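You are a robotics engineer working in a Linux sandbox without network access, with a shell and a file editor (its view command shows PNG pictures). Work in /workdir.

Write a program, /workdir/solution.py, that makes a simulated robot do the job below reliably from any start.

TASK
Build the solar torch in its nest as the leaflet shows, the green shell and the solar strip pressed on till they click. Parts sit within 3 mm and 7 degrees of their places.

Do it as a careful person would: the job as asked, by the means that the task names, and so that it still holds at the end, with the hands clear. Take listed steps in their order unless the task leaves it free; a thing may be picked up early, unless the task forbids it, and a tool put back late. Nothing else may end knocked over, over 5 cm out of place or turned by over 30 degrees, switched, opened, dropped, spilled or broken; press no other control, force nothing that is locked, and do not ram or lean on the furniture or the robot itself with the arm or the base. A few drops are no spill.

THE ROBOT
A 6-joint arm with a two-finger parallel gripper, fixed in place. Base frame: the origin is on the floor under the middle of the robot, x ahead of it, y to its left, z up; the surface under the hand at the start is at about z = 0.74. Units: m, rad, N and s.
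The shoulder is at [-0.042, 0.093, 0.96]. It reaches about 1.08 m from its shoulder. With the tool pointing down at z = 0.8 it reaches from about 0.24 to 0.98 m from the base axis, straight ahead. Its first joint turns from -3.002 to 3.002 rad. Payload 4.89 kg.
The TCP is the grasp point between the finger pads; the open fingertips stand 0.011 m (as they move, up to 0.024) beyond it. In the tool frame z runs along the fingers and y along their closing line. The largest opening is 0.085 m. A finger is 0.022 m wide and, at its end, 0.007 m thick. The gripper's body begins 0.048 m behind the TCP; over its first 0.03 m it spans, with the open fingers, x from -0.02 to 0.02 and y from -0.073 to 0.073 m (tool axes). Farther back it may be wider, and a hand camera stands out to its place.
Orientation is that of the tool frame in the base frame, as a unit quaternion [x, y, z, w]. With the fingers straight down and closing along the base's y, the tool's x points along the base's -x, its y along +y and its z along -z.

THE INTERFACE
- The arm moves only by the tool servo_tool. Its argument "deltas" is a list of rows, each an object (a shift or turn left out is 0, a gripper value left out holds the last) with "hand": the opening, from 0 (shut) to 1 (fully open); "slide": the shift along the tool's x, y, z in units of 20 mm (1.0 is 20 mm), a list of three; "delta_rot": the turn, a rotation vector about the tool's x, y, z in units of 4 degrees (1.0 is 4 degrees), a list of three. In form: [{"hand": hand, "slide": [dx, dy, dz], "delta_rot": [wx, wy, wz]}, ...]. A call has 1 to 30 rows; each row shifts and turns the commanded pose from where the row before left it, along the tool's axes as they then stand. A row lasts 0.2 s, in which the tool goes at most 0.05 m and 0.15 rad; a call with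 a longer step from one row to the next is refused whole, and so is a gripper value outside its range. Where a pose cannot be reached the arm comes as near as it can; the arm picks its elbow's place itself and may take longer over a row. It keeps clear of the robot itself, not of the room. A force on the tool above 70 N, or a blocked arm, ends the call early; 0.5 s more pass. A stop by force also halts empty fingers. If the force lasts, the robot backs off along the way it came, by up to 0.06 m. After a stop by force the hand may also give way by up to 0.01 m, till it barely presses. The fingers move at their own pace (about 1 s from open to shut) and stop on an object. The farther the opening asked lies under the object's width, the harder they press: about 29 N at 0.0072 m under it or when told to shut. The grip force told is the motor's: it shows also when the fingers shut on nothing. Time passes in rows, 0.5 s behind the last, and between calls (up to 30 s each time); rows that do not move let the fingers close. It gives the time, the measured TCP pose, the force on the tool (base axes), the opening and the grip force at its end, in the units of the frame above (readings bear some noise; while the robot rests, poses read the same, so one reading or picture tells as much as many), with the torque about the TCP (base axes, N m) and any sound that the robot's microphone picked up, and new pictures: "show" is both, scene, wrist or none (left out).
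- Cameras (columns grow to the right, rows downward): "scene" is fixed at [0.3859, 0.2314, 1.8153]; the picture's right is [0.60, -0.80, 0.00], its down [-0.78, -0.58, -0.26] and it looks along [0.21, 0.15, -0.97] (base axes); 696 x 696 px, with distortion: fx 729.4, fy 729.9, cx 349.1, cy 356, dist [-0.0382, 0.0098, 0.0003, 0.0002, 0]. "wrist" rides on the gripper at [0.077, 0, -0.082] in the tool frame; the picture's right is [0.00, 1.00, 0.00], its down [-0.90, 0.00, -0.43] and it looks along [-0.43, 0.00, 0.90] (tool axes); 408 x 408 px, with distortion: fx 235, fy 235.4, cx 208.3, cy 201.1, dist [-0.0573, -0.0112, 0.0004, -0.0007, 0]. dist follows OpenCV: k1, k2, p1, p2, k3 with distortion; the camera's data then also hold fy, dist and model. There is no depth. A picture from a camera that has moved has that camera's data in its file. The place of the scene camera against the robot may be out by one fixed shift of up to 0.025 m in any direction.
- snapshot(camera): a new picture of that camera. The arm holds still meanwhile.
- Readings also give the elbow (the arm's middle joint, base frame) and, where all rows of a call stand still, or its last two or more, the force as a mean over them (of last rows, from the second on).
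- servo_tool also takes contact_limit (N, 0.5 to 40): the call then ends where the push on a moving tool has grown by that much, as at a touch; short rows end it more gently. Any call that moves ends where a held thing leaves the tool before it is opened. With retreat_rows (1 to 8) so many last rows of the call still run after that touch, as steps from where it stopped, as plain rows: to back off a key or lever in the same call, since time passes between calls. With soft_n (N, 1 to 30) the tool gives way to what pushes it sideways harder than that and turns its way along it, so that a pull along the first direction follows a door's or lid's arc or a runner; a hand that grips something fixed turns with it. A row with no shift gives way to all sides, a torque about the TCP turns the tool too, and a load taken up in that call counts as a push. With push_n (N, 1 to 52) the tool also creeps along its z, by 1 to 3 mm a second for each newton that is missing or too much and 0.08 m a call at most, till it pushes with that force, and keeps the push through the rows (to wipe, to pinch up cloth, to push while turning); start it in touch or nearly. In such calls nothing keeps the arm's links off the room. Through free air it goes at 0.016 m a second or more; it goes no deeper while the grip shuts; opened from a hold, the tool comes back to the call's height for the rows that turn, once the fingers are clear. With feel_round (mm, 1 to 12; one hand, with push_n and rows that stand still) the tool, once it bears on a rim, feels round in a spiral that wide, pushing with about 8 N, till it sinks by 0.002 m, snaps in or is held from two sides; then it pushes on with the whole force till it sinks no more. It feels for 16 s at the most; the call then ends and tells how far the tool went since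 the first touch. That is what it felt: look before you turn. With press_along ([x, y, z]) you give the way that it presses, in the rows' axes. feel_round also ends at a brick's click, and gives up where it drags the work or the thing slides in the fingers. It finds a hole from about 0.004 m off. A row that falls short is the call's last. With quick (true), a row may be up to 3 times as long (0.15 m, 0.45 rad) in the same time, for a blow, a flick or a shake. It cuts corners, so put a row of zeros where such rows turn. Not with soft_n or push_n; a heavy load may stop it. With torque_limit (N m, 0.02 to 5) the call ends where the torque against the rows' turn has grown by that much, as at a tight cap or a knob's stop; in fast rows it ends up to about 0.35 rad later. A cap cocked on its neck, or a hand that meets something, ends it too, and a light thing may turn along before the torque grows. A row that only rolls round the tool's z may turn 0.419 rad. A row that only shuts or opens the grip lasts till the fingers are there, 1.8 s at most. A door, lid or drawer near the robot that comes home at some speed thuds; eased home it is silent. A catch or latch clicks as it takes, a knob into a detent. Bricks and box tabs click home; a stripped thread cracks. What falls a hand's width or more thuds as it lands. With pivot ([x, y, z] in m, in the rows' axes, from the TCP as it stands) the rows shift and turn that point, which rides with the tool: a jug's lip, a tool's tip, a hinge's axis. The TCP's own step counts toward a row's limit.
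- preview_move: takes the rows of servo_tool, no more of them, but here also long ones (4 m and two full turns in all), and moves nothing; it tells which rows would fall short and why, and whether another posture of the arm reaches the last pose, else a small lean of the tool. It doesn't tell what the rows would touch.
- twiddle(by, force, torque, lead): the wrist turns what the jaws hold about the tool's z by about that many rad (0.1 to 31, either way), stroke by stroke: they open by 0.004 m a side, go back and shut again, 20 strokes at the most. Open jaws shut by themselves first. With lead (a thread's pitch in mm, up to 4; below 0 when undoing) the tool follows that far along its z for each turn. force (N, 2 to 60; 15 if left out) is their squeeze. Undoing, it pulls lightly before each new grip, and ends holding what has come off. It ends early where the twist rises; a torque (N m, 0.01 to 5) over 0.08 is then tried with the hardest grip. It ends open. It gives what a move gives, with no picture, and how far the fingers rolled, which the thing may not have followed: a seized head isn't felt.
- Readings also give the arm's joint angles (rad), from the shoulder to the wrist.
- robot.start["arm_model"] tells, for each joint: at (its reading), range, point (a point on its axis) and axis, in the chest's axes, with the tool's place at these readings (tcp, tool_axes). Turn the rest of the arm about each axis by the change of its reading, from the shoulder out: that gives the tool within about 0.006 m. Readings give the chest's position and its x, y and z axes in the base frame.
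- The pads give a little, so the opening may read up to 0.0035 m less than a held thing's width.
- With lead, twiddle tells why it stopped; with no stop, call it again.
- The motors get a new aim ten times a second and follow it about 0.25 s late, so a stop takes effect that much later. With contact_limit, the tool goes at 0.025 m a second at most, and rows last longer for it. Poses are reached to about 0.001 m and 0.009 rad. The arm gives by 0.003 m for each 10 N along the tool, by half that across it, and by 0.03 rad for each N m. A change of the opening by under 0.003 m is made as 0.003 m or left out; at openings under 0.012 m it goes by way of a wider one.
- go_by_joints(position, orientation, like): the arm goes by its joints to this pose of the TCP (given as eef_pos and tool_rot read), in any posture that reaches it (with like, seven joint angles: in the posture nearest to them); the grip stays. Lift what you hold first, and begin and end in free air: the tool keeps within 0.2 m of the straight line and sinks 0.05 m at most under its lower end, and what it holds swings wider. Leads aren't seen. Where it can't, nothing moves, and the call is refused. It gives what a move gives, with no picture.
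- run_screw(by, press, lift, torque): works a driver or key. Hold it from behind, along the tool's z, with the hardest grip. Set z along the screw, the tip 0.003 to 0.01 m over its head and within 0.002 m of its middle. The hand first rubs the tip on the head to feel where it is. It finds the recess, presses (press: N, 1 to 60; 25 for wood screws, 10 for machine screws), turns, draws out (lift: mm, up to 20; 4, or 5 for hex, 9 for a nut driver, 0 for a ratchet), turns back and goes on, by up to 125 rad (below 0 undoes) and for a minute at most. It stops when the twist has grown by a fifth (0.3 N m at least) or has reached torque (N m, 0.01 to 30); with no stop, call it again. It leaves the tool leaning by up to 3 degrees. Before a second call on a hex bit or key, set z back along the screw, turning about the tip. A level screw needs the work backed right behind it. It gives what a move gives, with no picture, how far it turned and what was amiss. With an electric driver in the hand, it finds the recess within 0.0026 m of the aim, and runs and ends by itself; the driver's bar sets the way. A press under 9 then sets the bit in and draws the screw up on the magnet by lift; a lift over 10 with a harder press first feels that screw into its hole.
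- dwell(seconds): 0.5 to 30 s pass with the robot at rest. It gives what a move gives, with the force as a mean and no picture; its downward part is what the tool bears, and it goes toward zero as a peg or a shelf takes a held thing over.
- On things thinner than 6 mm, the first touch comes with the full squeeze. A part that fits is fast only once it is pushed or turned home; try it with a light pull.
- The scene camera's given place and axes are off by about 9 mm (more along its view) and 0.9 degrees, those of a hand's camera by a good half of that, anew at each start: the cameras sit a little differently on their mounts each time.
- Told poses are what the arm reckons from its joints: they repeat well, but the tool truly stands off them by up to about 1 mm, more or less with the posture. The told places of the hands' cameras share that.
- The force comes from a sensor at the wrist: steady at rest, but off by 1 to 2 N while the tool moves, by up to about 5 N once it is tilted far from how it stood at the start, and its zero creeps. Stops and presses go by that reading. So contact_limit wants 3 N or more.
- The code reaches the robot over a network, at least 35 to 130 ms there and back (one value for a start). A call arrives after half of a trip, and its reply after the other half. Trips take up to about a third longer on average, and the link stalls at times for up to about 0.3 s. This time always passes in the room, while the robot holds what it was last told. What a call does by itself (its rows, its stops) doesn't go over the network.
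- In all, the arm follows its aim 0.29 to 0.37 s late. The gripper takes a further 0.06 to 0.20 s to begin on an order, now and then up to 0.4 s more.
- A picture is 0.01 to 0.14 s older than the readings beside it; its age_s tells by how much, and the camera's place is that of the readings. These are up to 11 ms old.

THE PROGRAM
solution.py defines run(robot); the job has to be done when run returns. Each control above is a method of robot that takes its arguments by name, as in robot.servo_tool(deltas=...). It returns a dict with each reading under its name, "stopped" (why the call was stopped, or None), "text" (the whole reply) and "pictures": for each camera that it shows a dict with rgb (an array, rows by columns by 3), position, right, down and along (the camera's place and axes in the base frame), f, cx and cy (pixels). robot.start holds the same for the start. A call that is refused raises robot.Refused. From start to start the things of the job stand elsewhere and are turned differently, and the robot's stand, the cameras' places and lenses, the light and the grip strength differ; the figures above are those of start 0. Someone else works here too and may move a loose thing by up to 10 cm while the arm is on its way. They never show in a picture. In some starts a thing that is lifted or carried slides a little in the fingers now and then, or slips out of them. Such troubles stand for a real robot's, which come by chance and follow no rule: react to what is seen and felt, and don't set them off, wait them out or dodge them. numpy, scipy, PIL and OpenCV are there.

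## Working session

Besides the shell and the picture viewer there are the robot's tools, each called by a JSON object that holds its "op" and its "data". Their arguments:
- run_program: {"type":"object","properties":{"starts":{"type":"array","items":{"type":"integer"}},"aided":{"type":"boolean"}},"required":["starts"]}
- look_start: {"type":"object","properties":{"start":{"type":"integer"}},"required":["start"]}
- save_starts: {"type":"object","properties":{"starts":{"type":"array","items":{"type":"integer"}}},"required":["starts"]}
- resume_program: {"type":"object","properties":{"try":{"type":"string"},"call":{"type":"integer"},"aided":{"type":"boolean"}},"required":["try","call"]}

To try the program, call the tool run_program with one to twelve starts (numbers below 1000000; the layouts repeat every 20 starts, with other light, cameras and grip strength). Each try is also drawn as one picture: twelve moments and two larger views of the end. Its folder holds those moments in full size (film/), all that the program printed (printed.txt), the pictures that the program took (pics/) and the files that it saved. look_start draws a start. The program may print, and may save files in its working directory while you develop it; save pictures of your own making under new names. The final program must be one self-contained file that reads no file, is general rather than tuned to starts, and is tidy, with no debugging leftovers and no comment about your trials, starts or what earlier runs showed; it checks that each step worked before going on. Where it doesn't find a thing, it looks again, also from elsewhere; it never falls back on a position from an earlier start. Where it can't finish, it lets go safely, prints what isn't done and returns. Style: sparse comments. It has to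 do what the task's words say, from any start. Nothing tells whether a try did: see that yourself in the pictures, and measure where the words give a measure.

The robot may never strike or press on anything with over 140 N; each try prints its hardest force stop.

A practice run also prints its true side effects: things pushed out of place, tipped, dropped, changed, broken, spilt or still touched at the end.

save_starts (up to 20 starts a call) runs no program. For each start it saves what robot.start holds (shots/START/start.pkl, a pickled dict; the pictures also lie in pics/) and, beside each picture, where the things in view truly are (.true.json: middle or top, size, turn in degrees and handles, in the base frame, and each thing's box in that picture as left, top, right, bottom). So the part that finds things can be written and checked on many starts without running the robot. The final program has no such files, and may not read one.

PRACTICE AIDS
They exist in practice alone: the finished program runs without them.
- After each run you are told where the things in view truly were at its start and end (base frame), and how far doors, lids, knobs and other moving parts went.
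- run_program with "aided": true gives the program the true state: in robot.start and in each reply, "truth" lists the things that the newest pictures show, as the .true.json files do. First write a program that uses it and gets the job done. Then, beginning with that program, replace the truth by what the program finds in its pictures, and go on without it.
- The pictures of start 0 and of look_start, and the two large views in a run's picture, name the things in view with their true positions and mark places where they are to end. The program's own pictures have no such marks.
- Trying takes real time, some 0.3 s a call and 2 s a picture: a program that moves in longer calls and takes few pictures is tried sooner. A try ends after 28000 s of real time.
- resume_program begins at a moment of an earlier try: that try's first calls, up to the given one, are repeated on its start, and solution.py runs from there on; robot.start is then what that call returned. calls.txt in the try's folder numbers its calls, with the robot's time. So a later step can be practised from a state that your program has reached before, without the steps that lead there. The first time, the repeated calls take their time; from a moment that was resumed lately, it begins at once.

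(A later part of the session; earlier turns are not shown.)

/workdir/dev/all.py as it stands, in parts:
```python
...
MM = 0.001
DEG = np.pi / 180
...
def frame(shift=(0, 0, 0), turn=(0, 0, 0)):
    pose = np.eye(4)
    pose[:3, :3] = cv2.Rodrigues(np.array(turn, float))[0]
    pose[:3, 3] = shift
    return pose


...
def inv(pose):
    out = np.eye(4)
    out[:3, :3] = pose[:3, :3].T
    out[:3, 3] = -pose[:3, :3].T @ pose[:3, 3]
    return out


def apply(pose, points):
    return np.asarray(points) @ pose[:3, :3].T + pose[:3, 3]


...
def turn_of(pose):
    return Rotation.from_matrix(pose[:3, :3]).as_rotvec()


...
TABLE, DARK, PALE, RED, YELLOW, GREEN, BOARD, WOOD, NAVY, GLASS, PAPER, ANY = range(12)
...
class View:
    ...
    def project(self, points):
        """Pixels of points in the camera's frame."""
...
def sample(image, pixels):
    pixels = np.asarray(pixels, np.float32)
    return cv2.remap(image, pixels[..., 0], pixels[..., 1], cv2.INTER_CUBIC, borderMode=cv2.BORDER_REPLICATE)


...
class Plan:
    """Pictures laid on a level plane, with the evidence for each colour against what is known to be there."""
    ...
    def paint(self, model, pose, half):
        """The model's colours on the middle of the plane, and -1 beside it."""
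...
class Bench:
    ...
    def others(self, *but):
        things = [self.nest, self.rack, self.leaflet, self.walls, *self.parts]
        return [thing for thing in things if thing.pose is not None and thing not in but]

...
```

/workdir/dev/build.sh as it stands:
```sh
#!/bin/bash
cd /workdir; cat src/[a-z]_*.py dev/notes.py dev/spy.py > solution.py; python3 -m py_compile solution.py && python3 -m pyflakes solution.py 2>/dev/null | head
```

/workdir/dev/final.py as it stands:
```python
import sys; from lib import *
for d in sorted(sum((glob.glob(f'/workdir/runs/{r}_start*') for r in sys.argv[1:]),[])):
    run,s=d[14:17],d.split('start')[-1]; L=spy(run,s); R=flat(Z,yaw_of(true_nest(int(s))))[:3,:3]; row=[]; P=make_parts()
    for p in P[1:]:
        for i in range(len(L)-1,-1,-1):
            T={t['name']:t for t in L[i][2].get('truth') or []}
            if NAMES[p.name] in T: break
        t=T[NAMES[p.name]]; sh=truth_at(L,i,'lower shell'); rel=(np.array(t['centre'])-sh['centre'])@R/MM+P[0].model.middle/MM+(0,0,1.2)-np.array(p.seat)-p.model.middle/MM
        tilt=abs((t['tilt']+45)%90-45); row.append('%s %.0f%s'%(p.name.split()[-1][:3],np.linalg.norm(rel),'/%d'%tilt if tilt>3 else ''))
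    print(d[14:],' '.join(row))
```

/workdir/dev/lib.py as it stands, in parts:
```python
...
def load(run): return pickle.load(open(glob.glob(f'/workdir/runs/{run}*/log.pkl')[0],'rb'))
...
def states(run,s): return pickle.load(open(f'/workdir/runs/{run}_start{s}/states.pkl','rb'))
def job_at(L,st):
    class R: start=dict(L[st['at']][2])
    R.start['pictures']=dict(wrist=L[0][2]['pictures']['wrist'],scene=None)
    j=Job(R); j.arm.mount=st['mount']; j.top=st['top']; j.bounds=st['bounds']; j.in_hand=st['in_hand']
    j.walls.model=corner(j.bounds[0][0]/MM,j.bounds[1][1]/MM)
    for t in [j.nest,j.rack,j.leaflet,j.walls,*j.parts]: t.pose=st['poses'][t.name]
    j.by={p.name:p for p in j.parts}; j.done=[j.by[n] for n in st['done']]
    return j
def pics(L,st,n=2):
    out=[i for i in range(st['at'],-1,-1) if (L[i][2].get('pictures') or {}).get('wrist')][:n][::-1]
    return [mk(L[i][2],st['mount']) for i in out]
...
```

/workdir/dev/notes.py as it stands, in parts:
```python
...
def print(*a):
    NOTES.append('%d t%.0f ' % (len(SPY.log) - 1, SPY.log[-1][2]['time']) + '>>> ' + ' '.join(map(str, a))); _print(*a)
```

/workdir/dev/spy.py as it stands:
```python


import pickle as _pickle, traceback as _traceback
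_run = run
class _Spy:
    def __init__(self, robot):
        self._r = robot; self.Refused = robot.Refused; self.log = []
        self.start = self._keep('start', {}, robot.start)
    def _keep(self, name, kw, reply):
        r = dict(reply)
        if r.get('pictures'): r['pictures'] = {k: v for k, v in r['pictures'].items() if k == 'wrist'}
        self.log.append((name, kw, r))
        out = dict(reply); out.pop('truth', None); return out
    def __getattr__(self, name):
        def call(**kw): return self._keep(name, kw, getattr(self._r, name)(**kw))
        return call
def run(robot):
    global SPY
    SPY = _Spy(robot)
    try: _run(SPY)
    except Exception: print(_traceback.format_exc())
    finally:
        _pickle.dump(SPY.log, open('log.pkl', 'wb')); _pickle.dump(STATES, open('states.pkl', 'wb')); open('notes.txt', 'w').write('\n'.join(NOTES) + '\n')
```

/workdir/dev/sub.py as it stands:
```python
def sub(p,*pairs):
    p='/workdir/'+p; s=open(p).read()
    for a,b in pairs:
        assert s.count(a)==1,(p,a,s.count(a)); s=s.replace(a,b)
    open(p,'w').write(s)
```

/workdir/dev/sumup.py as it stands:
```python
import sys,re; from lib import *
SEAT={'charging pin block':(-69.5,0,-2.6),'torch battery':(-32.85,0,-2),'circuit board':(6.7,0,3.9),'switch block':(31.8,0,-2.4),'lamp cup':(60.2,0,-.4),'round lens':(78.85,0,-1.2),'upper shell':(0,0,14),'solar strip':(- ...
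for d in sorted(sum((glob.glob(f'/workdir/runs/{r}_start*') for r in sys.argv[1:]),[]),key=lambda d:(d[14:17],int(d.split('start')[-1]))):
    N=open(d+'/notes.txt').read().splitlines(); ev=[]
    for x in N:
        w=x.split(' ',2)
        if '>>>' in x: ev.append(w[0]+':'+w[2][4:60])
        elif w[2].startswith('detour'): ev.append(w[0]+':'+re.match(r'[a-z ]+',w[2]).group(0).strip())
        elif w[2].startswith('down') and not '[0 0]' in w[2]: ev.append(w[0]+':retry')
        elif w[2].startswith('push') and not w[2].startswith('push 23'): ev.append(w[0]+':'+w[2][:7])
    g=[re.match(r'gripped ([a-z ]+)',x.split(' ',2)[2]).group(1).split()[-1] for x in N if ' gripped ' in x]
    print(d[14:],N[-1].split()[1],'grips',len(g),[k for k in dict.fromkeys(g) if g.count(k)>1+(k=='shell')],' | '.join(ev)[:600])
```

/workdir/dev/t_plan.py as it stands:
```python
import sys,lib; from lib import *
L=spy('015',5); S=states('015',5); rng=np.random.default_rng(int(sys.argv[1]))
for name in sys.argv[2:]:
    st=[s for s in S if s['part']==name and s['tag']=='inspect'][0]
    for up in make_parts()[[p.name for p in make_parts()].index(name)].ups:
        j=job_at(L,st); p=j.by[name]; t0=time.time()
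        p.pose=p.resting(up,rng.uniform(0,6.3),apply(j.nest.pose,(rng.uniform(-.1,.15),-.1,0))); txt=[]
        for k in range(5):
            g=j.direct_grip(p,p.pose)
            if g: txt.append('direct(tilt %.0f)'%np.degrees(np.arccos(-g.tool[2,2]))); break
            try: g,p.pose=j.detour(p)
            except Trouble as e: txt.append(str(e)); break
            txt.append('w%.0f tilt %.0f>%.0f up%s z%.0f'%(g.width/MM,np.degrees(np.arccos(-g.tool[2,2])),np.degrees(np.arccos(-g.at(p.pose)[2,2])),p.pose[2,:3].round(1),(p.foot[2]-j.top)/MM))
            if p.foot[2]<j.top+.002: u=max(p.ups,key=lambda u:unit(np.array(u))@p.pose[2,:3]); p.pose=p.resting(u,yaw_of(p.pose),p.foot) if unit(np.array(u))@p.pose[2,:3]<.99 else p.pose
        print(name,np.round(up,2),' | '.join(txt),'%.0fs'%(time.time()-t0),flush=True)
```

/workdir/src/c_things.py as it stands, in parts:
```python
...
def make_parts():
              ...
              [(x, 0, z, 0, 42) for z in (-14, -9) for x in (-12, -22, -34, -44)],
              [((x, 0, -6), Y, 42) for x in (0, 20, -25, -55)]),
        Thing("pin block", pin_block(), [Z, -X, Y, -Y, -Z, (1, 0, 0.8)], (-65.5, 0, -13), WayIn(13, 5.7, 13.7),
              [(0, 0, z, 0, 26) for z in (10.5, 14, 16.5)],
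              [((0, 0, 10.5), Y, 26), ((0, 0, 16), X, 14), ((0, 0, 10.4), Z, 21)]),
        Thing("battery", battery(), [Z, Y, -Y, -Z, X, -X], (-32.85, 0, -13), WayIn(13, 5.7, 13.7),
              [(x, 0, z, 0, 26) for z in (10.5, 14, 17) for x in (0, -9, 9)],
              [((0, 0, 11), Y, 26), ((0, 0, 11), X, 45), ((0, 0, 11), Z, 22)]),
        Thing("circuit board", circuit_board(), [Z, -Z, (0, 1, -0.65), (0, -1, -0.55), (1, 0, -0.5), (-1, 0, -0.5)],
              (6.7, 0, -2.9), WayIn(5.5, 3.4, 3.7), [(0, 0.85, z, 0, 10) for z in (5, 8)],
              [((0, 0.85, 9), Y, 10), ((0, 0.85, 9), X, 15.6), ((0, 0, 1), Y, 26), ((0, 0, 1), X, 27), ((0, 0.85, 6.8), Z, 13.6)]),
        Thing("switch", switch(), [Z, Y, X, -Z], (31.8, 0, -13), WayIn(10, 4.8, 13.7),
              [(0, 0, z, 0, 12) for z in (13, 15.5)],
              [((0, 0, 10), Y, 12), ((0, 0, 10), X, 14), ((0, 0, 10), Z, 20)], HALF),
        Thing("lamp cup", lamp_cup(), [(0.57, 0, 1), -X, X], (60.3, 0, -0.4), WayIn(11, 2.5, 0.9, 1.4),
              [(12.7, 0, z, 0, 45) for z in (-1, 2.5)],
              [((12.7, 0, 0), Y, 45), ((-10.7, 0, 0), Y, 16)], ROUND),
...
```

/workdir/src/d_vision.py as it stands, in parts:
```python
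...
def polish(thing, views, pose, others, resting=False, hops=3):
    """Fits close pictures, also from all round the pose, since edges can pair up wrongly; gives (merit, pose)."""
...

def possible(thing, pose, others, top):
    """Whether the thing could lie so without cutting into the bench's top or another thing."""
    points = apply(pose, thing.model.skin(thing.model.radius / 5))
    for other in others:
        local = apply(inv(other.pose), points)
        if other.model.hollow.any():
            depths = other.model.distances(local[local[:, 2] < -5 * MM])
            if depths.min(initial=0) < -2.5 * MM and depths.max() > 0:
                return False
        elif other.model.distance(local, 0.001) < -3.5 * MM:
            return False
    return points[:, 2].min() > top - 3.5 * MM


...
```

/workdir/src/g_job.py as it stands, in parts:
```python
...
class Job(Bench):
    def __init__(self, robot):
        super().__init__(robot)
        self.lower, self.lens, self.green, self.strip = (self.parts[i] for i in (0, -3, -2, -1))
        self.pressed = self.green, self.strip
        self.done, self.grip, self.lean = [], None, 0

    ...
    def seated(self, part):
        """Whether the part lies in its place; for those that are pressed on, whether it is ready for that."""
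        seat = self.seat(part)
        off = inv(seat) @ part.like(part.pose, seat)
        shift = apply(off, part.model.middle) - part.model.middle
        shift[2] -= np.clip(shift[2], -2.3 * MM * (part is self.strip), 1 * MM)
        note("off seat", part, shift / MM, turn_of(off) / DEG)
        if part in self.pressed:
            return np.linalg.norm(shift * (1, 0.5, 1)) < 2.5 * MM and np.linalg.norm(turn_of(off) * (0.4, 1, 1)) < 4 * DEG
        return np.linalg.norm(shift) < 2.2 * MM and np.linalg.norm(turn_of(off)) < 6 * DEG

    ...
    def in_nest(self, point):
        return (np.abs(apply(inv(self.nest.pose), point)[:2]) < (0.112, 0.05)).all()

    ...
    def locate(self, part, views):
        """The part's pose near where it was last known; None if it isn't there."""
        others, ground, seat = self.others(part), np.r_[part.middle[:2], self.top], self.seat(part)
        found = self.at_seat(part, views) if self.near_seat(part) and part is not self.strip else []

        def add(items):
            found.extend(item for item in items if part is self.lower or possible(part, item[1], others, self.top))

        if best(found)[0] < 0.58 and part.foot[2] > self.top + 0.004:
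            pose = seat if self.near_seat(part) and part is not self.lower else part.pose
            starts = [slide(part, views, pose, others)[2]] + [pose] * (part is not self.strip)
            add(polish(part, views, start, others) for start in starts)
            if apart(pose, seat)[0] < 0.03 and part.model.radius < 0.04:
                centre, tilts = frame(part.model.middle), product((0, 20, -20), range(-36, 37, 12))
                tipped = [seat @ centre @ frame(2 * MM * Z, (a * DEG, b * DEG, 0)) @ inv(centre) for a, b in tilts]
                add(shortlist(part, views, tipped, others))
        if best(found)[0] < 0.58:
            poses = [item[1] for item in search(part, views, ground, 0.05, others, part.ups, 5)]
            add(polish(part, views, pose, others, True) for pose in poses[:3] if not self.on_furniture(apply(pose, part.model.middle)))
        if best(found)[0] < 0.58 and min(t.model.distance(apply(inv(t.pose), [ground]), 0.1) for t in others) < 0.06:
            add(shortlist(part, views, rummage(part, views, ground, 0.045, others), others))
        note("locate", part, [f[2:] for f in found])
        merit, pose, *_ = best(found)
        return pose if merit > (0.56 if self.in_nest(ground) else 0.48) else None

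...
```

```bash
cd /workdir; cat > dev/t_way2.py <<'E'
import sys,lib; from lib import *
name=sys.argv[1]
rows=pickle.load(open('/workdir/dev/way_%s.pkl'%name.split()[-1],'rb')); cache={}
def contrast(thing,views,a,b,others):
    step,votes=thing.model.radius/30,[]
    for view in views:
        plan=Plan([view],apply(a,thing.model.middle),48*step,step,others)
        one,two=(plan.paint(thing.model,p,plan.half) for p in (a,b))
        r,c=np.nonzero((one!=two)&(np.minimum(one,two)>=0)&(np.maximum(one,two)!=ANY))
        votes.append(plan.evidence[r,c,one[r,c]]-plan.evidence[r,c,two[r,c]])
    return np.concatenate(votes).mean()
def spot(views,point):
    return np.array([sample(v.tones,v.project(apply(inv(v.pose),[point]))[None])[0,0] for v in views])
M={'battery':(17.2,0,22),'circuit board':(0,-9.5,3)}[name]
for run,s,at,wrong,seated,pose,twin,_ in rows:
    if (run,s) not in cache: cache={(run,s):(spy(run,s),states(run,s))}
    L,S=cache[run,s]; st=[x for x in S if x['at']==at and x['tag']=='inspect'][0]; j=job_at(L,st); p=j.by[name]; vs=pics(L,st)
    a,b=(spot(vs,apply(q,np.array(M)*MM)) for q in (pose,twin))
    print(run,s,at,'W' if wrong else '-','seat' if seated else 'tabl','%.2f'%contrast(p,vs,pose,twin,j.others(p)),(a-b).ravel())
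E
python3 dev/t_way2.py "circuit board" > /tmp/a.txt & python3 dev/t_way2.py battery > /tmp/b.txt; wait; cat /tmp/a.txt; sort -k6 -n /tmp/b.txt | head -8
```

```text
016 11 73 - tabl 0.23 [0.82 0.61 0.13 0.35 0.79 0.17]
016 11 87 - seat 0.67 [ 0.42 -0.5  -0.16  1.36 -0.11 -0.08]
016 13 59 - tabl 0.56 [ 0.96  0.68  0.18  0.37 -0.41 -0.13]
016 13 72 - seat 0.63 [ 0.64 -0.58 -0.19  1.45 -0.01  0.02]
016 14 80 - tabl 0.85 [ 1.59  0.4   0.16  0.48 -0.75 -0.26]
016 14 93 - seat 0.70 [ 0.68 -0.6  -0.22  1.49  0.18  0.1 ]
016 15 74 - tabl 0.29 [1.03 0.62 0.11 0.78 0.61 0.15]
016 15 87 - seat 0.64 [ 1.7   0.41  0.2   0.67 -0.66 -0.24]
016 16 73 - seat 0.66 [ 1.55  0.27  0.1   0.71 -0.66 -0.26]
016 17 59 - tabl 0.52 [0.48 0.26 0.05 0.25 0.73 0.19]
016 17 72 - seat 0.68 [ 0.73 -0.59 -0.18  1.72  0.05 -0.02]
016 18 61 - tabl 0.16 [0.48 0.49 0.1  0.39 0.45 0.12]
016 18 75 - seat 0.68 [ 0.59 -0.69 -0.27  1.68  0.08  0.02]
016 19 60 - tabl 0.87 [ 0.54 -0.7  -0.26  1.52  0.19  0.02]
016 19 73 - seat 0.68 [ 1.81  0.18  0.1   0.56 -0.51 -0.1 ]
017 20 58 - tabl 0.41 [1.14 0.4  0.12 0.98 0.73 0.16]
017 20 71 - seat 0.64 [ 1.41 -0.1  -0.02  0.64 -0.56 -0.15]
017 21 58 - tabl 0.87 [ 0.5  -0.73 -0.24  1.41  0.26  0.17]
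017 21 71 - seat 0.67 [ 1.24  0.04  0.03  0.68 -0.57 -0.17]
017 22 72 - tabl 0.23 [0.84 0.8  0.15 0.64 0.59 0.12]
017 22 85 - seat 0.71 [ 0.98 -0.27 -0.03  0.44 -0.56 -0.2 ]
017 23 59 - tabl 0.41 [1.05 0.57 0.16 1.12 0.48 0.17]
017 23 72 - seat 0.58 [ 1.38  0.28  0.19  0.67 -0.69 -0.3 ]
017 24 71 - tabl 0.25 [1.11 0.52 0.16 0.61 0.74 0.16]
017 24 84 - seat 0.62 [ 1.8   0.21  0.16  0.69 -0.58 -0.18]
017 26 59 W tabl 0.75 [ 0.44 -0.82 -0.18  1.22  0.25  0.15]
017 26 68 W tabl 0.74 [ 1.77  0.45  0.14  0.23 -0.74 -0.16]
017 26 78 W tabl 0.69 [ 1.62  0.34  0.15  0.22 -0.73 -0.25]
017 26 88 - tabl 0.76 [ 2.08  0.26  0.18  0.21 -0.74 -0.19]
017 26 102 - tabl 0.99 [ 1.38 -0.1  -0.1   0.62 -0.69 -0.26]
017 26 115 - seat 0.63 [ 0.54 -0.64 -0.2   1.73  0.12  0.1 ]
017 27 64 - tabl 0.31 [0.55 0.6  0.11 0.7  0.51 0.14]
017 27 77 - seat 0.64 [ 1.62  0.28  0.15  0.79 -0.53 -0.2 ]
017 28 71 - tabl 0.27 [0.53 1.03 0.23 0.52 0.47 0.18]
017 28 85 - seat 0.64 [ 0.57 -0.59 -0.21  1.56 -0.03 -0.04]
017 30 59 - tabl 0.91 [ 1.43  0.21  0.14  0.53 -0.71 -0.23]
017 30 72 - seat 0.63 [ 0.59 -0.61 -0.19  1.78  0.29  0.13]
017 32 67 - tabl 0.96 [ 0.43 -0.68 -0.2   1.04 -0.2  -0.06]
017 32 95 - seat 0.65 [ 1.38 -0.09 -0.02  0.58 -0.6  -0.24]
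017 37 59 - tabl 0.48 [0.26 0.06 0.   0.39 0.83 0.16]
017 37 72 - seat 0.71 [ 0.6  -0.63 -0.22  1.68 -0.01 -0.02]
017 38 59 - tabl 0.37 [0.58 0.58 0.13 0.59 0.43 0.12]
017 38 73 - seat 0.69 [ 0.62 -0.64 -0.21  1.38  0.25  0.05]
016 11 71 - seat 1.35 [0.43 1.05 0.59 0.69 1.18 0.67]
017 22 70 - seat 1.35 [0.52 1.14 0.63 0.48 1.07 0.6 ]
016 13 57 - seat 1.37 [0.52 1.06 0.64 0.68 1.26 0.73]
017 20 56 - seat 1.37 [0.54 1.11 0.64 0.66 1.21 0.7 ]
016 17 57 - seat 1.38 [0.62 1.22 0.69 0.5  1.13 0.64]
017 21 56 - seat 1.38 [0.44 1.06 0.62 0.63 1.22 0.71]
017 32 65 - seat 1.38 [0.51 1.13 0.68 0.68 1.21 0.71]
017 37 57 - seat 1.38 [0.65 1.22 0.71 0.51 1.14 0.66]
```

```bash
cd /workdir; python3 - <<'E'
import sys; sys.path.insert(0,'dev')
from sub import sub
sub('src/d_vision.py',('''def possible(thing''','''def way_round(thing, views, pose, others):
    """The pose, or the one half a turn on if the colours speak for that where the two differ."""
    centre, step, votes = frame(thing.model.middle), thing.model.radius / 30, [np.zeros(20)]
    twin = pose @ centre @ frame(turn=np.pi * Z) @ inv(centre)
    for view in views:
        plan = Plan([view], apply(pose, thing.model.middle), 48 * step, step, others)
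        one, two = (plan.paint(thing.model, p, plan.half) for p in (pose, twin))
        cells = np.nonzero((one != two) & (np.minimum(one, two) >= 0) & (np.maximum(one, two) != ANY))
        votes.append(plan.evidence[(*cells, two[cells])] - plan.evidence[(*cells, one[cells])])
    return polish(thing, views, twin, others, True)[1] if np.concatenate(votes).mean() > 0.1 else pose


def possible(thing'''))
sub('src/g_job.py',('''        return pose if merit > (0.56 if self.in_nest(ground) else 0.48) else None''','''        return way_round(part, views, pose, others) if merit > (0.56 if self.in_nest(ground) else 0.48) else None'''))
E
for p in "lamp cup" "pin block" battery "circuit board" switch lens; do echo $p; grep -h "off seat $p" runs/01[67]_start*/notes.txt | sed 's/.*off seat [a-z ]*//' | python3 -c "
import sys,re,numpy as np
np.set_printoptions(precision=1,suppress=True,linewidth=200)
a=np.array([[float(x) for x in re.findall(r'-?[0-9.]+',l)] for l in sys.stdin]); a=a[np.abs(a[:,:3]).max(1)<6]
print(len(a),'mean',a.mean(0),'sd',a.std(0),'min',a.min(0),'max',a.max(0))
if '$p'=='lamp cup': print(np.sort(a[:,4]))"; done; python3 dev/final.py 016 017
```

```text
lamp cup
44 mean [ 0.3 -0.2 -0.4  0.   1.8  0.2] sd [1.9 0.4 1.4 0.  5.3 0.5] min [-1.1 -1.5 -5.2 -0.  -6.  -1.2] max [ 5.8  0.4  0.8 -0.  33.   1.5]
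[-6.  -5.6 -4.7 -3.4  0.6  0.7  0.7  0.7  0.8  0.9  0.9  0.9  0.9  0.9  1.   1.   1.   1.1  1.1  1.1  1.1  1.1  1.1  1.1  1.2  1.2  1.3  1.3  1.3  1.4  1.5  1.5  1.5  1.6  1.6  1.6  1.7  1.7  4.1
  4.2  4.2  4.4  9.4 33. ]
pin block
39 mean [ 0.1 -0.4  0.1 -0.  -0.   0.1] sd [0.4 0.3 0.2 0.5 0.6 0.4] min [-0.5 -1.   0.  -1.1 -1.6 -1.1] max [0.8 0.3 0.8 1.4 1.1 1.2]
battery
39 mean [-0.2  0.2  0.3  1.3  0.4  0.1] sd [0.5 0.4 0.4 0.9 1.5 0.6] min [-1.4 -0.9  0.  -1.1 -1.6 -1.3] max [0.6 0.8 1.3 2.9 3.4 1.5]
circuit board
39 mean [-0.1  0.1  0.  -0.1  0.3  0.2] sd [0.2 0.2 0.1 0.7 0.5 0.3] min [-0.6 -0.4 -0.3 -1.4 -1.3 -0.7] max [0.4 0.5 0.4 1.5 1.2 0.6]
switch
39 mean [-0.2  0.2 -0.   0.7  0.9  0.3] sd [0.4 0.4 0.1 0.9 0.8 0.5] min [-1.2 -0.4 -0.7 -1.7 -1.  -0.9] max [0.5 1.1 0.1 2.3 2.6 1.7]
lens
19 mean [-0.8  0.   0.   0.  -1.   0.1] sd [0.1 0.1 0.  0.  0.8 0.3] min [-1.  -0.2  0.   0.  -2.6 -0.2] max [-0.6  0.2  0.   0.   0.4  0.8]
016_start11 blo 2 bat 1 boa 1 swi 1 cup 1 len 1 she 1 str 2
016_start13 blo 1 bat 1 boa 1 swi 1 cup 0 len 1 she 0 str 2
016_start14 blo 1 bat 1 boa 1 swi 1 cup 1 len 1 she 2 str 3
016_start15 blo 2 bat 1 boa 1 swi 1 cup 1 len 1 she 2 str 3
016_start16 blo 1 bat 0 boa 1 swi 1 cup 1 len 1 she 1 str 2
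016_start17 blo 1 bat 1 boa 1 swi 1 cup 1 len 1 she 1 str 1
016_start18 blo 1 bat 0 boa 0 swi 1 cup 2/26 len 109 she 321 str 356
016_start19 blo 1 bat 1 boa 1 swi 1 cup 2 len 2 she 1 str 3
017_start20 blo 1 bat 1 boa 2 swi 1 cup 1 len 1 she 1 str 2
017_start21 blo 1 bat 0 boa 1 swi 1 cup 1 len 1 she 0 str 2
017_start22 blo 1 bat 1 boa 2 swi 1 cup 1 len 1 she 2 str 3
017_start23 blo 1 bat 1 boa 1 swi 1 cup 1 len 2 she 1 str 2
017_start24 blo 1 bat 1 boa 1 swi 1 cup 1 len 1 she 1 str 2
017_start26 blo 2 bat 1 boa 2 swi 2 cup 2 len 2 she 1 str 3
017_start27 blo 1 bat 1 boa 1 swi 1 cup 0 len 1 she 1 str 3
017_start28 blo 2 bat 1 boa 2 swi 1 cup 1 len 1 she 1 str 2
017_start30 blo 1 bat 0 boa 1 swi 1 cup 1 len 1 she 0 str 2
017_start32 blo 1 bat 0 boa 1 swi 1 cup 2/7 len 1 she 1 str 2
017_start37 blo 1 bat 1 boa 2 swi 1 cup 1 len 1 she 1 str 2
017_start38 blo 1 bat 1 boa 2 swi 1 cup 2 len 1 she 1 str 3
```

```bash
cd /workdir; python3 dev/t_plan.py 1 lens "lamp cup" switch > /tmp/a.txt & python3 dev/t_plan.py 1 battery "pin block" "circuit board" > /tmp/b.txt; wait; cat /tmp/a.txt /tmp/b.txt | cut -c1-200
```

```text
lens [1. 0. 0.] w45 tilt 45>45 up[ 0. -0.  1.] z7 | direct(tilt 0) 13s
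lamp cup [0.57 0.   1.  ] direct(tilt 30) 0s
lamp cup [-1. -0. -0.] w16 tilt 45>45 up[ 0. -0.  1.] z8 | direct(tilt 0) 21s
lamp cup [1. 0. 0.] w45 tilt 45>45 up[ 0. -0.  1.] z8 | direct(tilt 0) 12s
switch [0. 0. 1.] direct(tilt 0) 0s
switch [0. 1. 0.] w14 tilt 45>45 up[0. 0. 1.] z-0 | direct(tilt 0) 3s
switch [1. 0. 0.] w12 tilt 45>45 up[0. 0. 1.] z-0 | direct(tilt 0) 3s
switch [-0. -0. -1.] w12 tilt 45>45 up[1. 0. 0.] z-0 | w12 tilt 45>45 up[0. 0. 1.] z-0 | direct(tilt 0) 8s
battery [0. 0. 1.] direct(tilt 0) 0s
battery [0. 1. 0.] w59 tilt 45>45 up[0.5 0.  0.9] z-0 | direct(tilt 0) 2s
battery [-0. -1. -0.] w52 tilt 45>47 up[0.5 0.  0.9] z-0 | direct(tilt 0) 2s
battery [-0. -0. -1.] w45 tilt 45>45 up[ 0. -1.  0.] z-0 | w45 tilt 45>45 up[0. 0. 1.] z-0 | direct(tilt 0) 4s
battery [1. 0. 0.] w26 tilt 45>45 up[0. 0. 1.] z-0 | direct(tilt 0) 2s
battery [-1. -0. -0.] w26 tilt 45>45 up[0. 0. 1.] z-0 | direct(tilt 0) 2s
pin block [0. 0. 1.] direct(tilt 0) 0s
pin block [-1. -0. -0.] w26 tilt 45>45 up[0. 0. 1.] z-0 | direct(tilt 0) 2s
pin block [0. 1. 0.] w19 tilt 45>47 up[0. 0. 1.] z-0 | direct(tilt 0) 1s
pin block [-0. -1. -0.] w19 tilt 45>47 up[0. 0. 1.] z-0 | direct(tilt 0) 1s
pin block [-0. -0. -1.] w26 tilt 45>45 up[-1.  0.  0.] z-0 | w26 tilt 45>45 up[0. 0. 1.] z-0 | direct(tilt 0) 2s
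pin block [1.  0.  0.8] w26 tilt 38>13 up[0. 0. 1.] z-0 | direct(tilt 0) 1s
circuit board [0. 0. 1.] direct(tilt 0) 0s
circuit board [-0. -0. -1.] w27 tilt 30>27 up[ 0.   0.8 -0.5] z-0 | w27 tilt 15>42 up[ 0.  0. -1.] z-0 | w27 tilt 30>27 up[ 0.   0.8 -0.5] z-0 | w27 tilt 15>42 up[ 0.  0. -1.] z-0 | w27 tilt 30>27 up[
circuit board [ 0.    1.   -0.65] w27 tilt 15>42 up[ 0.  0. -1.] z-0 | w27 tilt 30>27 up[ 0.   0.8 -0.5] z-0 | w27 tilt 15>42 up[ 0.  0. -1.] z-0 | w27 tilt 30>27 up[ 0.   0.8 -0.5] z-0 | w27 tilt 15>
circuit board [ 0.   -1.   -0.55] w27 tilt 45>45 up[ 0.  -0.5  0.9] z-0 | direct(tilt 0) 1s
circuit board [ 1.   0.  -0.5] w26 tilt 45>43 up[0.5 0.  0.9] z-0 | direct(tilt 0) 1s
circuit board [-1.   0.  -0.5] w26 tilt 38>50 up[-0.5  0.   0.9] z-0 | direct(tilt 0) 1s
```

```bash
cd /workdir; grep -H "off seat lamp cup" runs/01[67]_start*/notes.txt | awk '{ if (($(NF-1)+0)>3 || ($(NF-1)+0)<-3) print }' | cut -c6-120; cat dev/slips.py; python3 dev/slips.py 011 015 016 017 | cut -c1-220; python3 - <<'E'
import sys; sys.path.insert(0,'dev')
from sub import sub
sub('src/c_things.py',('[Z, -Z, (0, 1, -0.65), (0, -1, -0.55), (1, 0, -0.5), (-1, 0, -0.5)]','[Z, (1, 0, -0.5), (-1, 0, -0.5), (0, -1, -0.55), -Z, (0, 1, -0.65)]'))
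E
python3 dev/t_plan.py 2 "circuit board" | cut -c1-220
```

```text
016_start18/notes.txt:105 t311 off seat lamp cup [3.17 -0.19 0.00] [-0. 9.43 -1.20]
016_start18/notes.txt:118 t338 off seat lamp cup [5.70 1.44 -6.36] [0. 11.08 -3.05]
016_start18/notes.txt:121 t354 off seat lamp cup [6.56 0.379 -8.74] [-0. 8.78 -4.92]
016_start18/notes.txt:124 t364 off seat lamp cup [6.27 0.83 -12.04] [-0. 9.08 -4.98]
016_start18/notes.txt:130 t391 off seat lamp cup [-0.29 0.069 0.728] [0. 33.00 0.288]
016_start18/notes.txt:156 t457 off seat lamp cup [6.34 2.59 -6.04] [-0. 3.38 -0.66]
016_start18/notes.txt:159 t472 off seat lamp cup [5.76 -0.91 -5.20] [-0. 4.17 1.47]
016_start18/notes.txt:165 t501 off seat lamp cup [5.79 -1.46 -4.90] [-0. 4.08 1.42]
016_start18/notes.txt:168 t511 off seat lamp cup [5.80 -1.46 -4.66] [0. 4.18 1.04]
016_start18/notes.txt:171 t520 off seat lamp cup [5.74 -1.40 -4.78] [0. 4.42 0.82]
017_start24/notes.txt:130 t364 off seat lamp cup [-0.87 -0.27 0.762] [0. -4.66 0.138]
017_start24/notes.txt:179 t501 off seat lamp cup [-0.80 0.004 0.75] [-0. -5.96 0.171]
017_start32/notes.txt:125 t333 off seat lamp cup [-0.85 -0.23 0.444] [-0. -3.35 -0.27]
017_start32/notes.txt:153 t411 off seat lamp cup [-0.87 0.288 0.261] [0. -5.59 0.475]
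import sys,re; from lib import *
for d in sorted(sum((glob.glob(f'/workdir/runs/{r}_start*') for r in sys.argv[1:]),[])):
    L=pickle.load(open(d+'/log.pkl','rb')); s=int(d.split('start')[-1]); N=true_nest(s); notes=open(d+'/notes.txt').read().splitlines()
    for i,(n,k,r) in enumerate(L):
        if r.get('stopped') and 'left the tool' in r['stopped']:
            g=[x for x in notes if ' gripped ' in x and int(x.split()[0])<i][-1]; gi=int(g.split()[0]); name=re.search(r'gripped ([a-z ]+) ',g).group(1)
            t=[t for j in range(i,min(i+12,len(L))) for t in L[j][2].get('truth') or [] if t['name']==NAMES[name]]
            print(d[-12:],name,'call',i,'+%d'%(i-gi),r['stopped'][:18],'of',len(k['deltas']),'dt %.1f'%(r['time']-L[gi][2]['time']),'from',np.round(apply(inv(N),L[gi][2]['eef_pos'])/MM),'at',np.round(apply(inv(N),r['eef_pos'])/MM),'->',(np.round(apply(inv(N),t[-1]['centre'])/MM),t[-1]['tilt']) if t else None)
s/011_start0 circuit board call 79 +1 stopped in row 2:  of 2 dt 1.2 from [ 28. 143.  29.] at [ 28. 143.  55.] -> (array([ 8.,  1., 63.]), 3)
s/011_start1 battery call 50 +2 stopped in row 19: of 30 dt 5.7 from [ 220. -142.   34.] at [ 86. -68.  98.] -> (array([-32.,  -1.,  65.]), 3)
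/015_start10 green shell call 134 +2 stopped in row 6:  of 30 dt 3.2 from [-108.   89.   23.] at [-99.  80. 108.] -> (array([-12.,   6.,  96.]), 2)
/015_start10 solar strip call 192 +2 stopped in row 3:  of 3 dt 2.0 from [-7. -4. 84.] at [ -7.  -4. 107.] -> (array([-23.,  -1.,  60.]), 2)
s/015_start7 solar strip call 187 +1 stopped in row 2:  of 2 dt 0.9 from [-3. -5. 81.] at [ -3.  -5. 100.] -> (array([-19.,   1.,  60.]), 3)
/016_start18 lamp cup call 109 +13 stopped in row 1:  of 1 dt 28.3 from [256. -40.  52.] at [80.  3. 62.] -> (array([59.,  0., 42.]), 123)
/017_start24 lens call 138 +2 stopped in row 4:  of 10 dt 2.4 from [180. -40.  70.] at [165. -35. 145.] -> (array([182., -40.,  52.]), 89)
/017_start32 lens call 132 +1 stopped in row 2:  of 2 dt 1.2 from [181. -40.  69.] at [181. -40.  94.] -> (array([ 79.,   1., 105.]), 90)
circuit board [0. 0. 1.] direct(tilt 0) 0s
circuit board [ 1.   0.  -0.5] w26 tilt 38>50 up[0.5 0.  0.9] z-0 | direct(tilt 0) 2s
circuit board [-1.   0.  -0.5] w26 tilt 45>43 up[-0.5  0.   0.9] z-0 | direct(tilt 0) 1s
circuit board [ 0.   -1.   -0.55] w27 tilt 45>45 up[ 0.  -0.5  0.9] z-0 | direct(tilt 0) 1s
circuit board [-0. -0. -1.] w26 tilt 15>48 up[ 0.9  0.  -0.4] z-0 | w26 tilt 45>43 up[0.5 0.  0.9] z-0 | direct(tilt 0) 3s
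circuit board [ 0.    1.   -0.65] w27 tilt 15>42 up[ 0.  0. -1.] z-0 | w26 tilt 15>48 up[ 0.9  0.  -0.4] z-0 | w26 tilt 38>50 up[0.5 0.  0.9] z-0 | direct(tilt 0) 5s
```

```bash
cd /workdir; python3 - <<'E'
import sys; sys.path.insert(0,'dev')
from sub import sub
sub('src/g_job.py',('''        self.lower, self.lens, self.green, self.strip = (self.parts[i] for i in (0, -3, -2, -1))''','''        self.lower, *_, self.cup, self.lens, self.green, self.strip = self.parts'''),
('''        return np.linalg.norm(shift) < 2.2 * MM and np.linalg.norm(turn_of(off)) < 6 * DEG''','''        # The lens would tip a cup further that rides on a rib.
        tilt = 3 if part is self.cup and self.lens not in self.done else 6
        return np.linalg.norm(shift) < 2.2 * MM and np.linalg.norm(turn_of(off)) < tilt * DEG'''))
E
dev/build.sh; python3 dev/t_loc.py bad 017/26
```

```text
017/26 59 circuit ok  [-0.19 -0.18 -0.14] 1 0 0.45/0.54 0.50/0.50 0.34/0.46 2s
017/26 68 circuit ok  [-0.22  0.74 -0.24] -0 0 0.47/0.56 0.51/0.51 0.38/0.46 2s
017/26 78 circuit ok  [-0.38  1.   -0.14] 0 0 0.39/0.55 0.41/0.51 0.32/0.47 2s
017/26 88 circuit ok  [-0.04  0.56 -0.15] -0 0 0.47/0.57 0.44/0.52 0.33/0.48 2s
017/26 117 switch ok  [ 0.02 -1.01  1.11] 0 0 0.46/0.48 0.40/0.45 0.29/0.45 5s
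017/26 159 switch ok  [-0.1  -0.36  0.92] 2 0 0.51/0.49 0.38/0.46 0.37/0.48 1s
017/26 204 lens ok  [-0.69  0.14  0.14] -68 1 0.53/0.51 0.53/0.52 0.25/0.53 0s
```

{"op": "run_program", "data": {"starts": [40,41,42,43,44,45,46,47,48,49,50,51], "aided": true}}

```text
start 40: the program ran to its end; ended at 473 s after 166 calls; force stops 0; side effects: none; picture: runs/018_start40/film.png
truly, at the start (base frame, m): lower shell middle [0.568, 0.514, 0.75], turned -34.0 degrees; charging pin block middle [0.792, 0.212, 0.751], turned 149.0 degrees; torch battery middle [0.726, 0.336, 0.751], turned 118.0 degrees; circuit board middle [0.721, 0.454, 0.747], turned 61.0 degrees; switch block middle [0.661, 0.409, 0.75], turned -132.0 degrees; lamp cup middle [0.743, 0.173, 0.771], turned -135.0 degrees; round lens middle [0.699, 0.218, 0.771], turned -45.0 degrees; upper shell middle [0.506, 0.736, 0.754], turned 87.0 degrees; solar strip middle [0.818, 0.103, 0.76], turned -45.0 degrees
truly, at the end (base frame, m): lower shell middle [0.601, 0.374, 0.767], turned -45.0 degrees; upper shell middle [0.6, 0.373, 0.794], turned -45.0 degrees; solar strip middle [0.591, 0.381, 0.798], turned -45.0 degrees; leaflet middle [0.867, 0.519, 0.873], turned -44.0 degrees
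The torch is built.

start 41: the program ran to its end; ended at 454 s after 164 calls; force stops 0; side effects: none; picture: runs/018_start41/film.png
truly, at the start (base frame, m): lower shell middle [0.534, 0.526, 0.75], turned -58.0 degrees; charging pin block middle [0.756, 0.413, 0.751], turned -110.0 degrees; torch battery middle [0.724, 0.119, 0.751], turned 115.0 degrees; circuit board middle [0.827, 0.283, 0.747], turned -18.0 degrees; switch block middle [0.603, 0.304, 0.75], turned 65.0 degrees; lamp cup middle [0.814, 0.173, 0.771], turned -135.0 degrees; round lens middle [0.769, 0.218, 0.771], turned -45.0 degrees; upper shell middle [0.485, 0.351, 0.754], turned -63.0 degrees; solar strip middle [0.882, 0.105, 0.76], turned -45.0 degrees
truly, at the end (base frame, m): lower shell middle [0.669, 0.373, 0.767], turned -45.0 degrees; upper shell middle [0.669, 0.373, 0.794], turned -45.0 degrees; solar strip middle [0.661, 0.381, 0.798], turned -45.0 degrees; leaflet middle [0.87, 0.576, 0.873], turned -44.0 degrees
The torch is built.

start 42: the program ran to its end; ended at 502 s after 176 calls; force stops 0; side effects: none; picture: runs/018_start42/film.png
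truly, at the start (base frame, m): lower shell middle [0.792, 0.124, 0.75], turned -97.0 degrees; charging pin block middle [0.981, -0.454, 0.751], turned 26.0 degrees; torch battery middle [0.591, -0.171, 0.751], turned 116.0 degrees; circuit board middle [0.691, -0.362, 0.747], turned 46.0 degrees; switch block middle [0.595, 0.229, 0.75], turned -175.0 degrees; lamp cup middle [0.748, -0.353, 0.771], turned 180.0 degrees; round lens middle [0.748, -0.29, 0.771], turned -90.0 degrees; upper shell middle [0.905, 0.048, 0.754], turned -100.0 degrees; solar strip middle [0.748, -0.45, 0.76], turned -90.0 degrees
truly, at the end (base frame, m): lower shell middle [0.789, -0.11, 0.767], turned -89.0 degrees; round lens middle [0.789, -0.188, 0.779], turned -21.0 degrees; upper shell middle [0.788, -0.11, 0.794], turned -89.0 degrees; solar strip middle [0.787, -0.099, 0.798], turned -89.0 degrees; leaflet middle [1.07, -0.119, 0.873], turned -88.0 degrees
The torch is built.

start 43: the program ran to its end; ended at 468 s after 171 calls; force stops 0; side effects: none; picture: runs/018_start43/film.png
truly, at the start (base frame, m): lower shell middle [0.474, 0.016, 0.75], turned -110.0 degrees; charging pin block middle [0.462, -0.249, 0.751], turned -111.0 degrees; torch battery middle [0.688, -0.457, 0.751], turned 161.0 degrees; circuit board middle [0.51, -0.269, 0.747], turned -7.0 degrees; switch block middle [0.747, 0.033, 0.75], turned -23.0 degrees; lamp cup middle [0.548, -0.503, 0.771], turned 180.0 degrees; round lens middle [0.548, -0.44, 0.771], turned -90.0 degrees; upper shell middle [0.637, 0.004, 0.754], turned -59.0 degrees; solar strip middle [0.549, -0.595, 0.76], turned -83.0 degrees; leaflet middle [0.87, -0.275, 0.873], turned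 -86.0 degrees
truly, at the end (base frame, m): lower shell middle [0.588, -0.261, 0.767], turned -90.0 degrees; upper shell middle [0.589, -0.261, 0.794], turned -90.0 degrees; solar strip middle [0.589, -0.249, 0.798], turned -90.0 degrees; leaflet middle [0.87, -0.275, 0.873], turned -86.0 degrees
The torch is built.

start 44: the program ran to its end; ended at 470 s after 167 calls; force stops 0; side effects: none; picture: runs/018_start44/film.png
truly, at the start (base frame, m): lower shell middle [0.419, 0.311, 0.75], turned -70.0 degrees; charging pin block middle [0.837, 0.241, 0.751], turned 138.0 degrees; torch battery middle [0.719, 0.372, 0.751], turned 109.0 degrees; circuit board middle [0.861, 0.166, 0.747], turned 73.0 degrees; switch block middle [0.603, 0.218, 0.75], turned -23.0 degrees; lamp cup middle [0.849, 0.067, 0.771], turned -135.0 degrees; round lens middle [0.805, 0.112, 0.771], turned -45.0 degrees; upper shell middle [0.541, 0.531, 0.754], turned -61.0 degrees; solar strip middle [0.918, -0.001, 0.76], turned -45.0 degrees
truly, at the end (base frame, m): upper shell middle [0.707, 0.268, 0.794], turned -45.0 degrees; solar strip middle [0.699, 0.276, 0.798], turned -45.0 degrees; leaflet middle [0.974, 0.385, 0.873], turned -42.0 degrees
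The torch is built.

start 45: the program ran to its end; ended at 447 s after 165 calls; force stops 0; side effects: none; picture: runs/018_start45/film.png
truly, at the start (base frame, m): lower shell middle [0.329, 0.386, 0.75], turned -40.0 degrees; charging pin block middle [0.616, 0.17, 0.751], turned 100.0 degrees; torch battery middle [0.813, 0.196, 0.751], turned 46.0 degrees; circuit board middle [0.685, -0.041, 0.747], turned -136.0 degrees; switch block middle [0.452, 0.379, 0.75], turned 103.0 degrees; lamp cup middle [0.743, 0.103, 0.771], turned -135.0 degrees; round lens middle [0.699, 0.147, 0.771], turned -45.0 degrees; upper shell middle [0.493, 0.519, 0.754], turned -67.0 degrees; solar strip middle [0.811, 0.038, 0.76], turned -40.0 degrees
truly, at the end (base frame, m): lower shell middle [0.599, 0.302, 0.767], turned -45.0 degrees; upper shell middle [0.6, 0.303, 0.794], turned -45.0 degrees; solar strip middle [0.592, 0.311, 0.798], turned -45.0 degrees; leaflet middle [0.851, 0.413, 0.873], turned -52.0 degrees
The torch is built.

start 46: the program ran to its end; ended at 560 s after 189 calls; force stops 0; side effects: none; picture: runs/018_start46/film.png
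truly, at the start (base frame, m): lower shell middle [0.493, 0.413, 0.75], turned -26.0 degrees; charging pin block middle [0.931, 0.146, 0.751], turned 132.0 degrees; torch battery middle [0.678, -0.078, 0.751], turned 45.0 degrees; circuit board middle [1.036, 0.072, 0.747], turned -54.0 degrees; switch block middle [0.533, 0.224, 0.75], turned 136.0 degrees; lamp cup middle [0.814, 0.032, 0.771], turned -135.0 degrees; round lens middle [0.769, 0.076, 0.771], turned -45.0 degrees; upper shell middle [0.787, 0.24, 0.754], turned 140.0 degrees; solar strip middle [0.885, -0.04, 0.76], turned -44.0 degrees
truly, at the end (base frame, m): upper shell middle [0.67, 0.231, 0.794], turned -45.0 degrees; solar strip middle [0.662, 0.239, 0.798], turned -45.0 degrees; leaflet middle [0.865, 0.436, 0.873], turned -46.0 degrees
switch: it has been moved
switch: it is not where it was
The torch is built.

start 47: the program ran to its end; ended at 503 s after 177 calls; force stops 0; side effects: none; picture: runs/018_start47/film.png
truly, at the start (base frame, m): lower shell middle [0.105, 0.532, 0.75], turned -19.0 degrees; charging pin block middle [0.498, 0.432, 0.751], turned 134.0 degrees; torch battery middle [0.538, 0.701, 0.751], turned 104.0 degrees; circuit board middle [0.432, 0.72, 0.747], turned -179.0 degrees; switch block middle [0.157, 0.649, 0.75], turned 139.0 degrees; lamp cup middle [0.503, 0.548, 0.771], turned -90.0 degrees; round lens middle [0.44, 0.548, 0.771], turned 0.0 degrees; upper shell middle [-0.102, 0.62, 0.754], turned -87.0 degrees; solar strip middle [0.6, 0.548, 0.76], turned 0.0 degrees
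truly, at the end (base frame, m): lower shell middle [0.26, 0.587, 0.767], turned 0.0 degrees; upper shell middle [0.26, 0.588, 0.794], turned 0.0 degrees; solar strip middle [0.248, 0.589, 0.798], turned 0.0 degrees; leaflet middle [0.236, 0.885, 0.873], turned 0.0 degrees
circuit board: stopped in row 9: the held thing left the tool; the commanded pose is now the measured one
The torch is built.

start 48: the program ran to its end; ended at 500 s after 180 calls; force stops 0; side effects: none; picture: runs/018_start48/film.png
truly, at the start (base frame, m): lower shell middle [0.453, 0.362, 0.75], turned -69.0 degrees; charging pin block middle [0.649, 0.409, 0.751], turned -91.0 degrees; torch battery middle [0.996, 0.231, 0.751], turned 6.0 degrees; circuit board middle [0.943, -0.056, 0.747], turned 124.0 degrees; switch block middle [0.727, 0.168, 0.75], turned 10.0 degrees; lamp cup middle [0.779, 0.067, 0.771], turned -135.0 degrees; round lens middle [0.734, 0.112, 0.771], turned -45.0 degrees; upper shell middle [0.52, 0.478, 0.754], turned -36.0 degrees; solar strip middle [0.847, -0.001, 0.76], turned -45.0 degrees
truly, at the end (base frame, m): lower shell middle [0.634, 0.267, 0.767], turned -45.0 degrees; round lens middle [0.689, 0.212, 0.779], turned -135.0 degrees; upper shell middle [0.635, 0.268, 0.794], turned -45.0 degrees; solar strip middle [0.627, 0.276, 0.798], turned -45.0 degrees; leaflet middle [0.846, 0.46, 0.873], turned -47.0 degrees
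The torch is built.

start 49: the program ran to its end; ended at 487 s after 168 calls; force stops 0; side effects: none; picture: runs/018_start49/film.png
truly, at the start (base frame, m): lower shell middle [0.449, 0.372, 0.75], turned -56.0 degrees; charging pin block middle [0.81, 0.24, 0.751], turned 105.0 degrees; torch battery middle [0.614, -0.073, 0.751], turned -107.0 degrees; circuit board middle [0.55, 0.152, 0.747], turned -55.0 degrees; switch block middle [0.689, 0.424, 0.75], turned 170.0 degrees; lamp cup middle [0.743, 0.103, 0.771], turned -135.0 degrees; round lens middle [0.699, 0.147, 0.771], turned -45.0 degrees; upper shell middle [0.396, 0.646, 0.754], turned -72.0 degrees; solar strip middle [0.808, 0.03, 0.76], turned -45.0 degrees
truly, at the end (base frame, m): lower shell middle [0.599, 0.302, 0.767], turned -46.0 degrees; upper shell middle [0.6, 0.303, 0.794], turned -45.0 degrees; solar strip middle [0.592, 0.311, 0.798], turned -45.0 degrees; leaflet middle [0.787, 0.525, 0.873], turned -43.0 degrees
battery: it is not where it was
The torch is built.

start 50: the program ran to its end; ended at 510 s after 176 calls; force stops 0; side effects: none; picture: runs/018_start50/film.png
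truly, at the start (base frame, m): lower shell middle [0.515, 0.247, 0.75], turned -33.0 degrees; charging pin block middle [0.917, 0.084, 0.751], turned -47.0 degrees; torch battery middle [0.823, 0.122, 0.751], turned 160.0 degrees; circuit board middle [0.77, 0.24, 0.747], turned -28.0 degrees; switch block middle [0.631, 0.12, 0.75], turned 63.0 degrees; lamp cup middle [0.814, 0.032, 0.771], turned -135.0 degrees; round lens middle [0.769, 0.076, 0.771], turned -45.0 degrees; upper shell middle [0.649, 0.38, 0.754], turned 127.0 degrees; solar strip middle [0.879, -0.034, 0.76], turned -42.0 degrees
truly, at the end (base frame, m): lower shell middle [0.67, 0.231, 0.767], turned -45.0 degrees; upper shell middle [0.671, 0.232, 0.794], turned -45.0 degrees; solar strip middle [0.663, 0.24, 0.798], turned -45.0 degrees; leaflet middle [0.845, 0.469, 0.873], turned -47.0 degrees
circuit board: it has been moved
circuit board: it is not where it was
The torch is built.

start 51: the program ran to its end; ended at 616 s after 226 calls; force stops 0; side effects: none; picture: runs/018_start51/film.png
truly, at the start (base frame, m): lower shell middle [0.45, 0.548, 0.75], turned -51.0 degrees; charging pin block middle [0.99, 0.118, 0.751], turned 139.0 degrees; torch battery middle [0.6, 0.255, 0.751], turned -6.0 degrees; circuit board middle [0.785, -0.009, 0.747], turned 77.0 degrees; switch block middle [0.434, 0.456, 0.75], turned 119.0 degrees; lamp cup middle [0.779, 0.138, 0.771], turned -135.0 degrees; round lens middle [0.734, 0.183, 0.771], turned -45.0 degrees; upper shell middle [0.513, 0.705, 0.754], turned -32.0 degrees; solar strip middle [0.85, 0.065, 0.76], turned -41.0 degrees; leaflet middle [0.749, 0.465, 0.873], turned -44.0 degrees
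truly, at the end (base frame, m): lower shell middle [0.635, 0.337, 0.767], turned -45.0 degrees; round lens middle [0.69, 0.283, 0.779], turned -129.0 degrees; upper shell middle [0.636, 0.338, 0.794], turned -45.0 degrees; solar strip middle [0.628, 0.347, 0.798], turned -46.0 degrees; leaflet middle [0.749, 0.465, 0.873], turned -44.0 degrees
circuit board: stopped in row 30: the held thing left the tool; the commanded pose is now the measured one
circuit board: stopped in row 6: the held thing left the tool; the commanded pose is now the measured one
The torch is built.
```

```bash
cd /workdir; python3 dev/sumup.py 018; python3 dev/final.py 018; python3 dev/slips.py 018 | cut -c1-220; grep -h "off seat lamp cup" runs/018_start*/notes.txt | awk '$7 ~ /^\[-?[0-5]\./ {printf "%s ", $(NF-1)}'
```

```text
018_start40 t473 grips 9 [] 166:The torch is built.
018_start41 t454 grips 9 [] 164:The torch is built.
018_start42 t502 grips 10 ['block'] 28:detour pin block | 176:The torch is built.
018_start43 t468 grips 9 [] 84:retry | 87:retry | 171:The torch is built.
018_start44 t470 grips 9 [] 167:The torch is built.
018_start45 t447 grips 9 [] 165:The torch is built.
018_start46 t560 grips 10 ['board'] 59:detour circuit board | 89:switch: it has been moved | 93:switch: it is not where it was | 189:The torch is built.
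018_start47 t502 grips 10 ['board'] 65:circuit board: stopped in row 9: the held thing left the | 177:The torch is built.
018_start48 t500 grips 10 ['battery'] 44:detour battery | 180:The torch is built.
018_start49 t487 grips 9 [] 45:battery: it is not where it was | 168:The torch is built.
018_start50 t510 grips 9 [] 61:circuit board: it has been moved | 65:circuit board: it is not where it was | 176:The torch is built.
018_start51 t616 grips 14 ['block', 'board'] 29:detour pin block | 79:circuit board: stopped in row 30: the held thing left th | 84:detour circuit board | 97:detour circuit board | 116:circuit board: stopped in row 6: the held thing left the | 226:The torch is built.
018_start40 blo 2 bat 1 boa 1 swi 1 cup 1 len 1 she 1 str 3
018_start41 blo 1 bat 0 boa 1 swi 1 cup 1 len 1 she 0 str 2
018_start42 blo 2 bat 2 boa 1 swi 1 cup 0 len 1/4 she 1 str 3
018_start43 blo 1 bat 0 boa 1 swi 1 cup 1 len 2 she 1 str 2
018_start44 blo 1 bat 1 boa 1 swi 2 cup 2 len 2 she 1 str 2
018_start45 blo 2 bat 1 boa 2 swi 1 cup 1 len 1 she 1 str 2
018_start46 blo 1 bat 0 boa 1 swi 1 cup 1 len 1 she 1 str 2
018_start47 blo 1 bat 0 boa 1 swi 1 cup 1 len 1 she 1 str 3
018_start48 blo 1 bat 1 boa 1 swi 1 cup 1 len 1 she 1 str 2
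018_start49 blo 2 bat 1 boa 1 swi 1 cup 1 len 1 she 1 str 2
018_start50 blo 1 bat 0 boa 1 swi 1 cup 1 len 1 she 1 str 2
018_start51 blo 1 bat 1 boa 2 swi 1 cup 1 len 2 she 1 str 3
/018_start47 circuit board call 65 +2 stopped in row 9:  of 30 dt 3.4 from [173. 131.  28.] at [142. 106.  93.] -> (array([ 8., -1., 63.]), 3)
/018_start51 circuit board call 79 +2 stopped in row 30: of 30 dt 7.6 from [ 352. -139.   29.] at [ 99. -36.  94.] -> (array([   0., -139.,   33.]), 116)
/018_start51 circuit board call 116 +2 stopped in row 6:  of 21 dt 2.8 from [   0. -138.   29.] at [   2. -113.   93.] -> (array([ 7.,  1., 63.]), 3)
0.797 0.83 1.10 0.96 0.95 0.87 1.51 1.16 1.10 1.59 1.55 1.07 -2.35 1.72 1.30 1.59 1.30 1.30 0.91 0.358 1.37 1.60 1.15 0.82 
```

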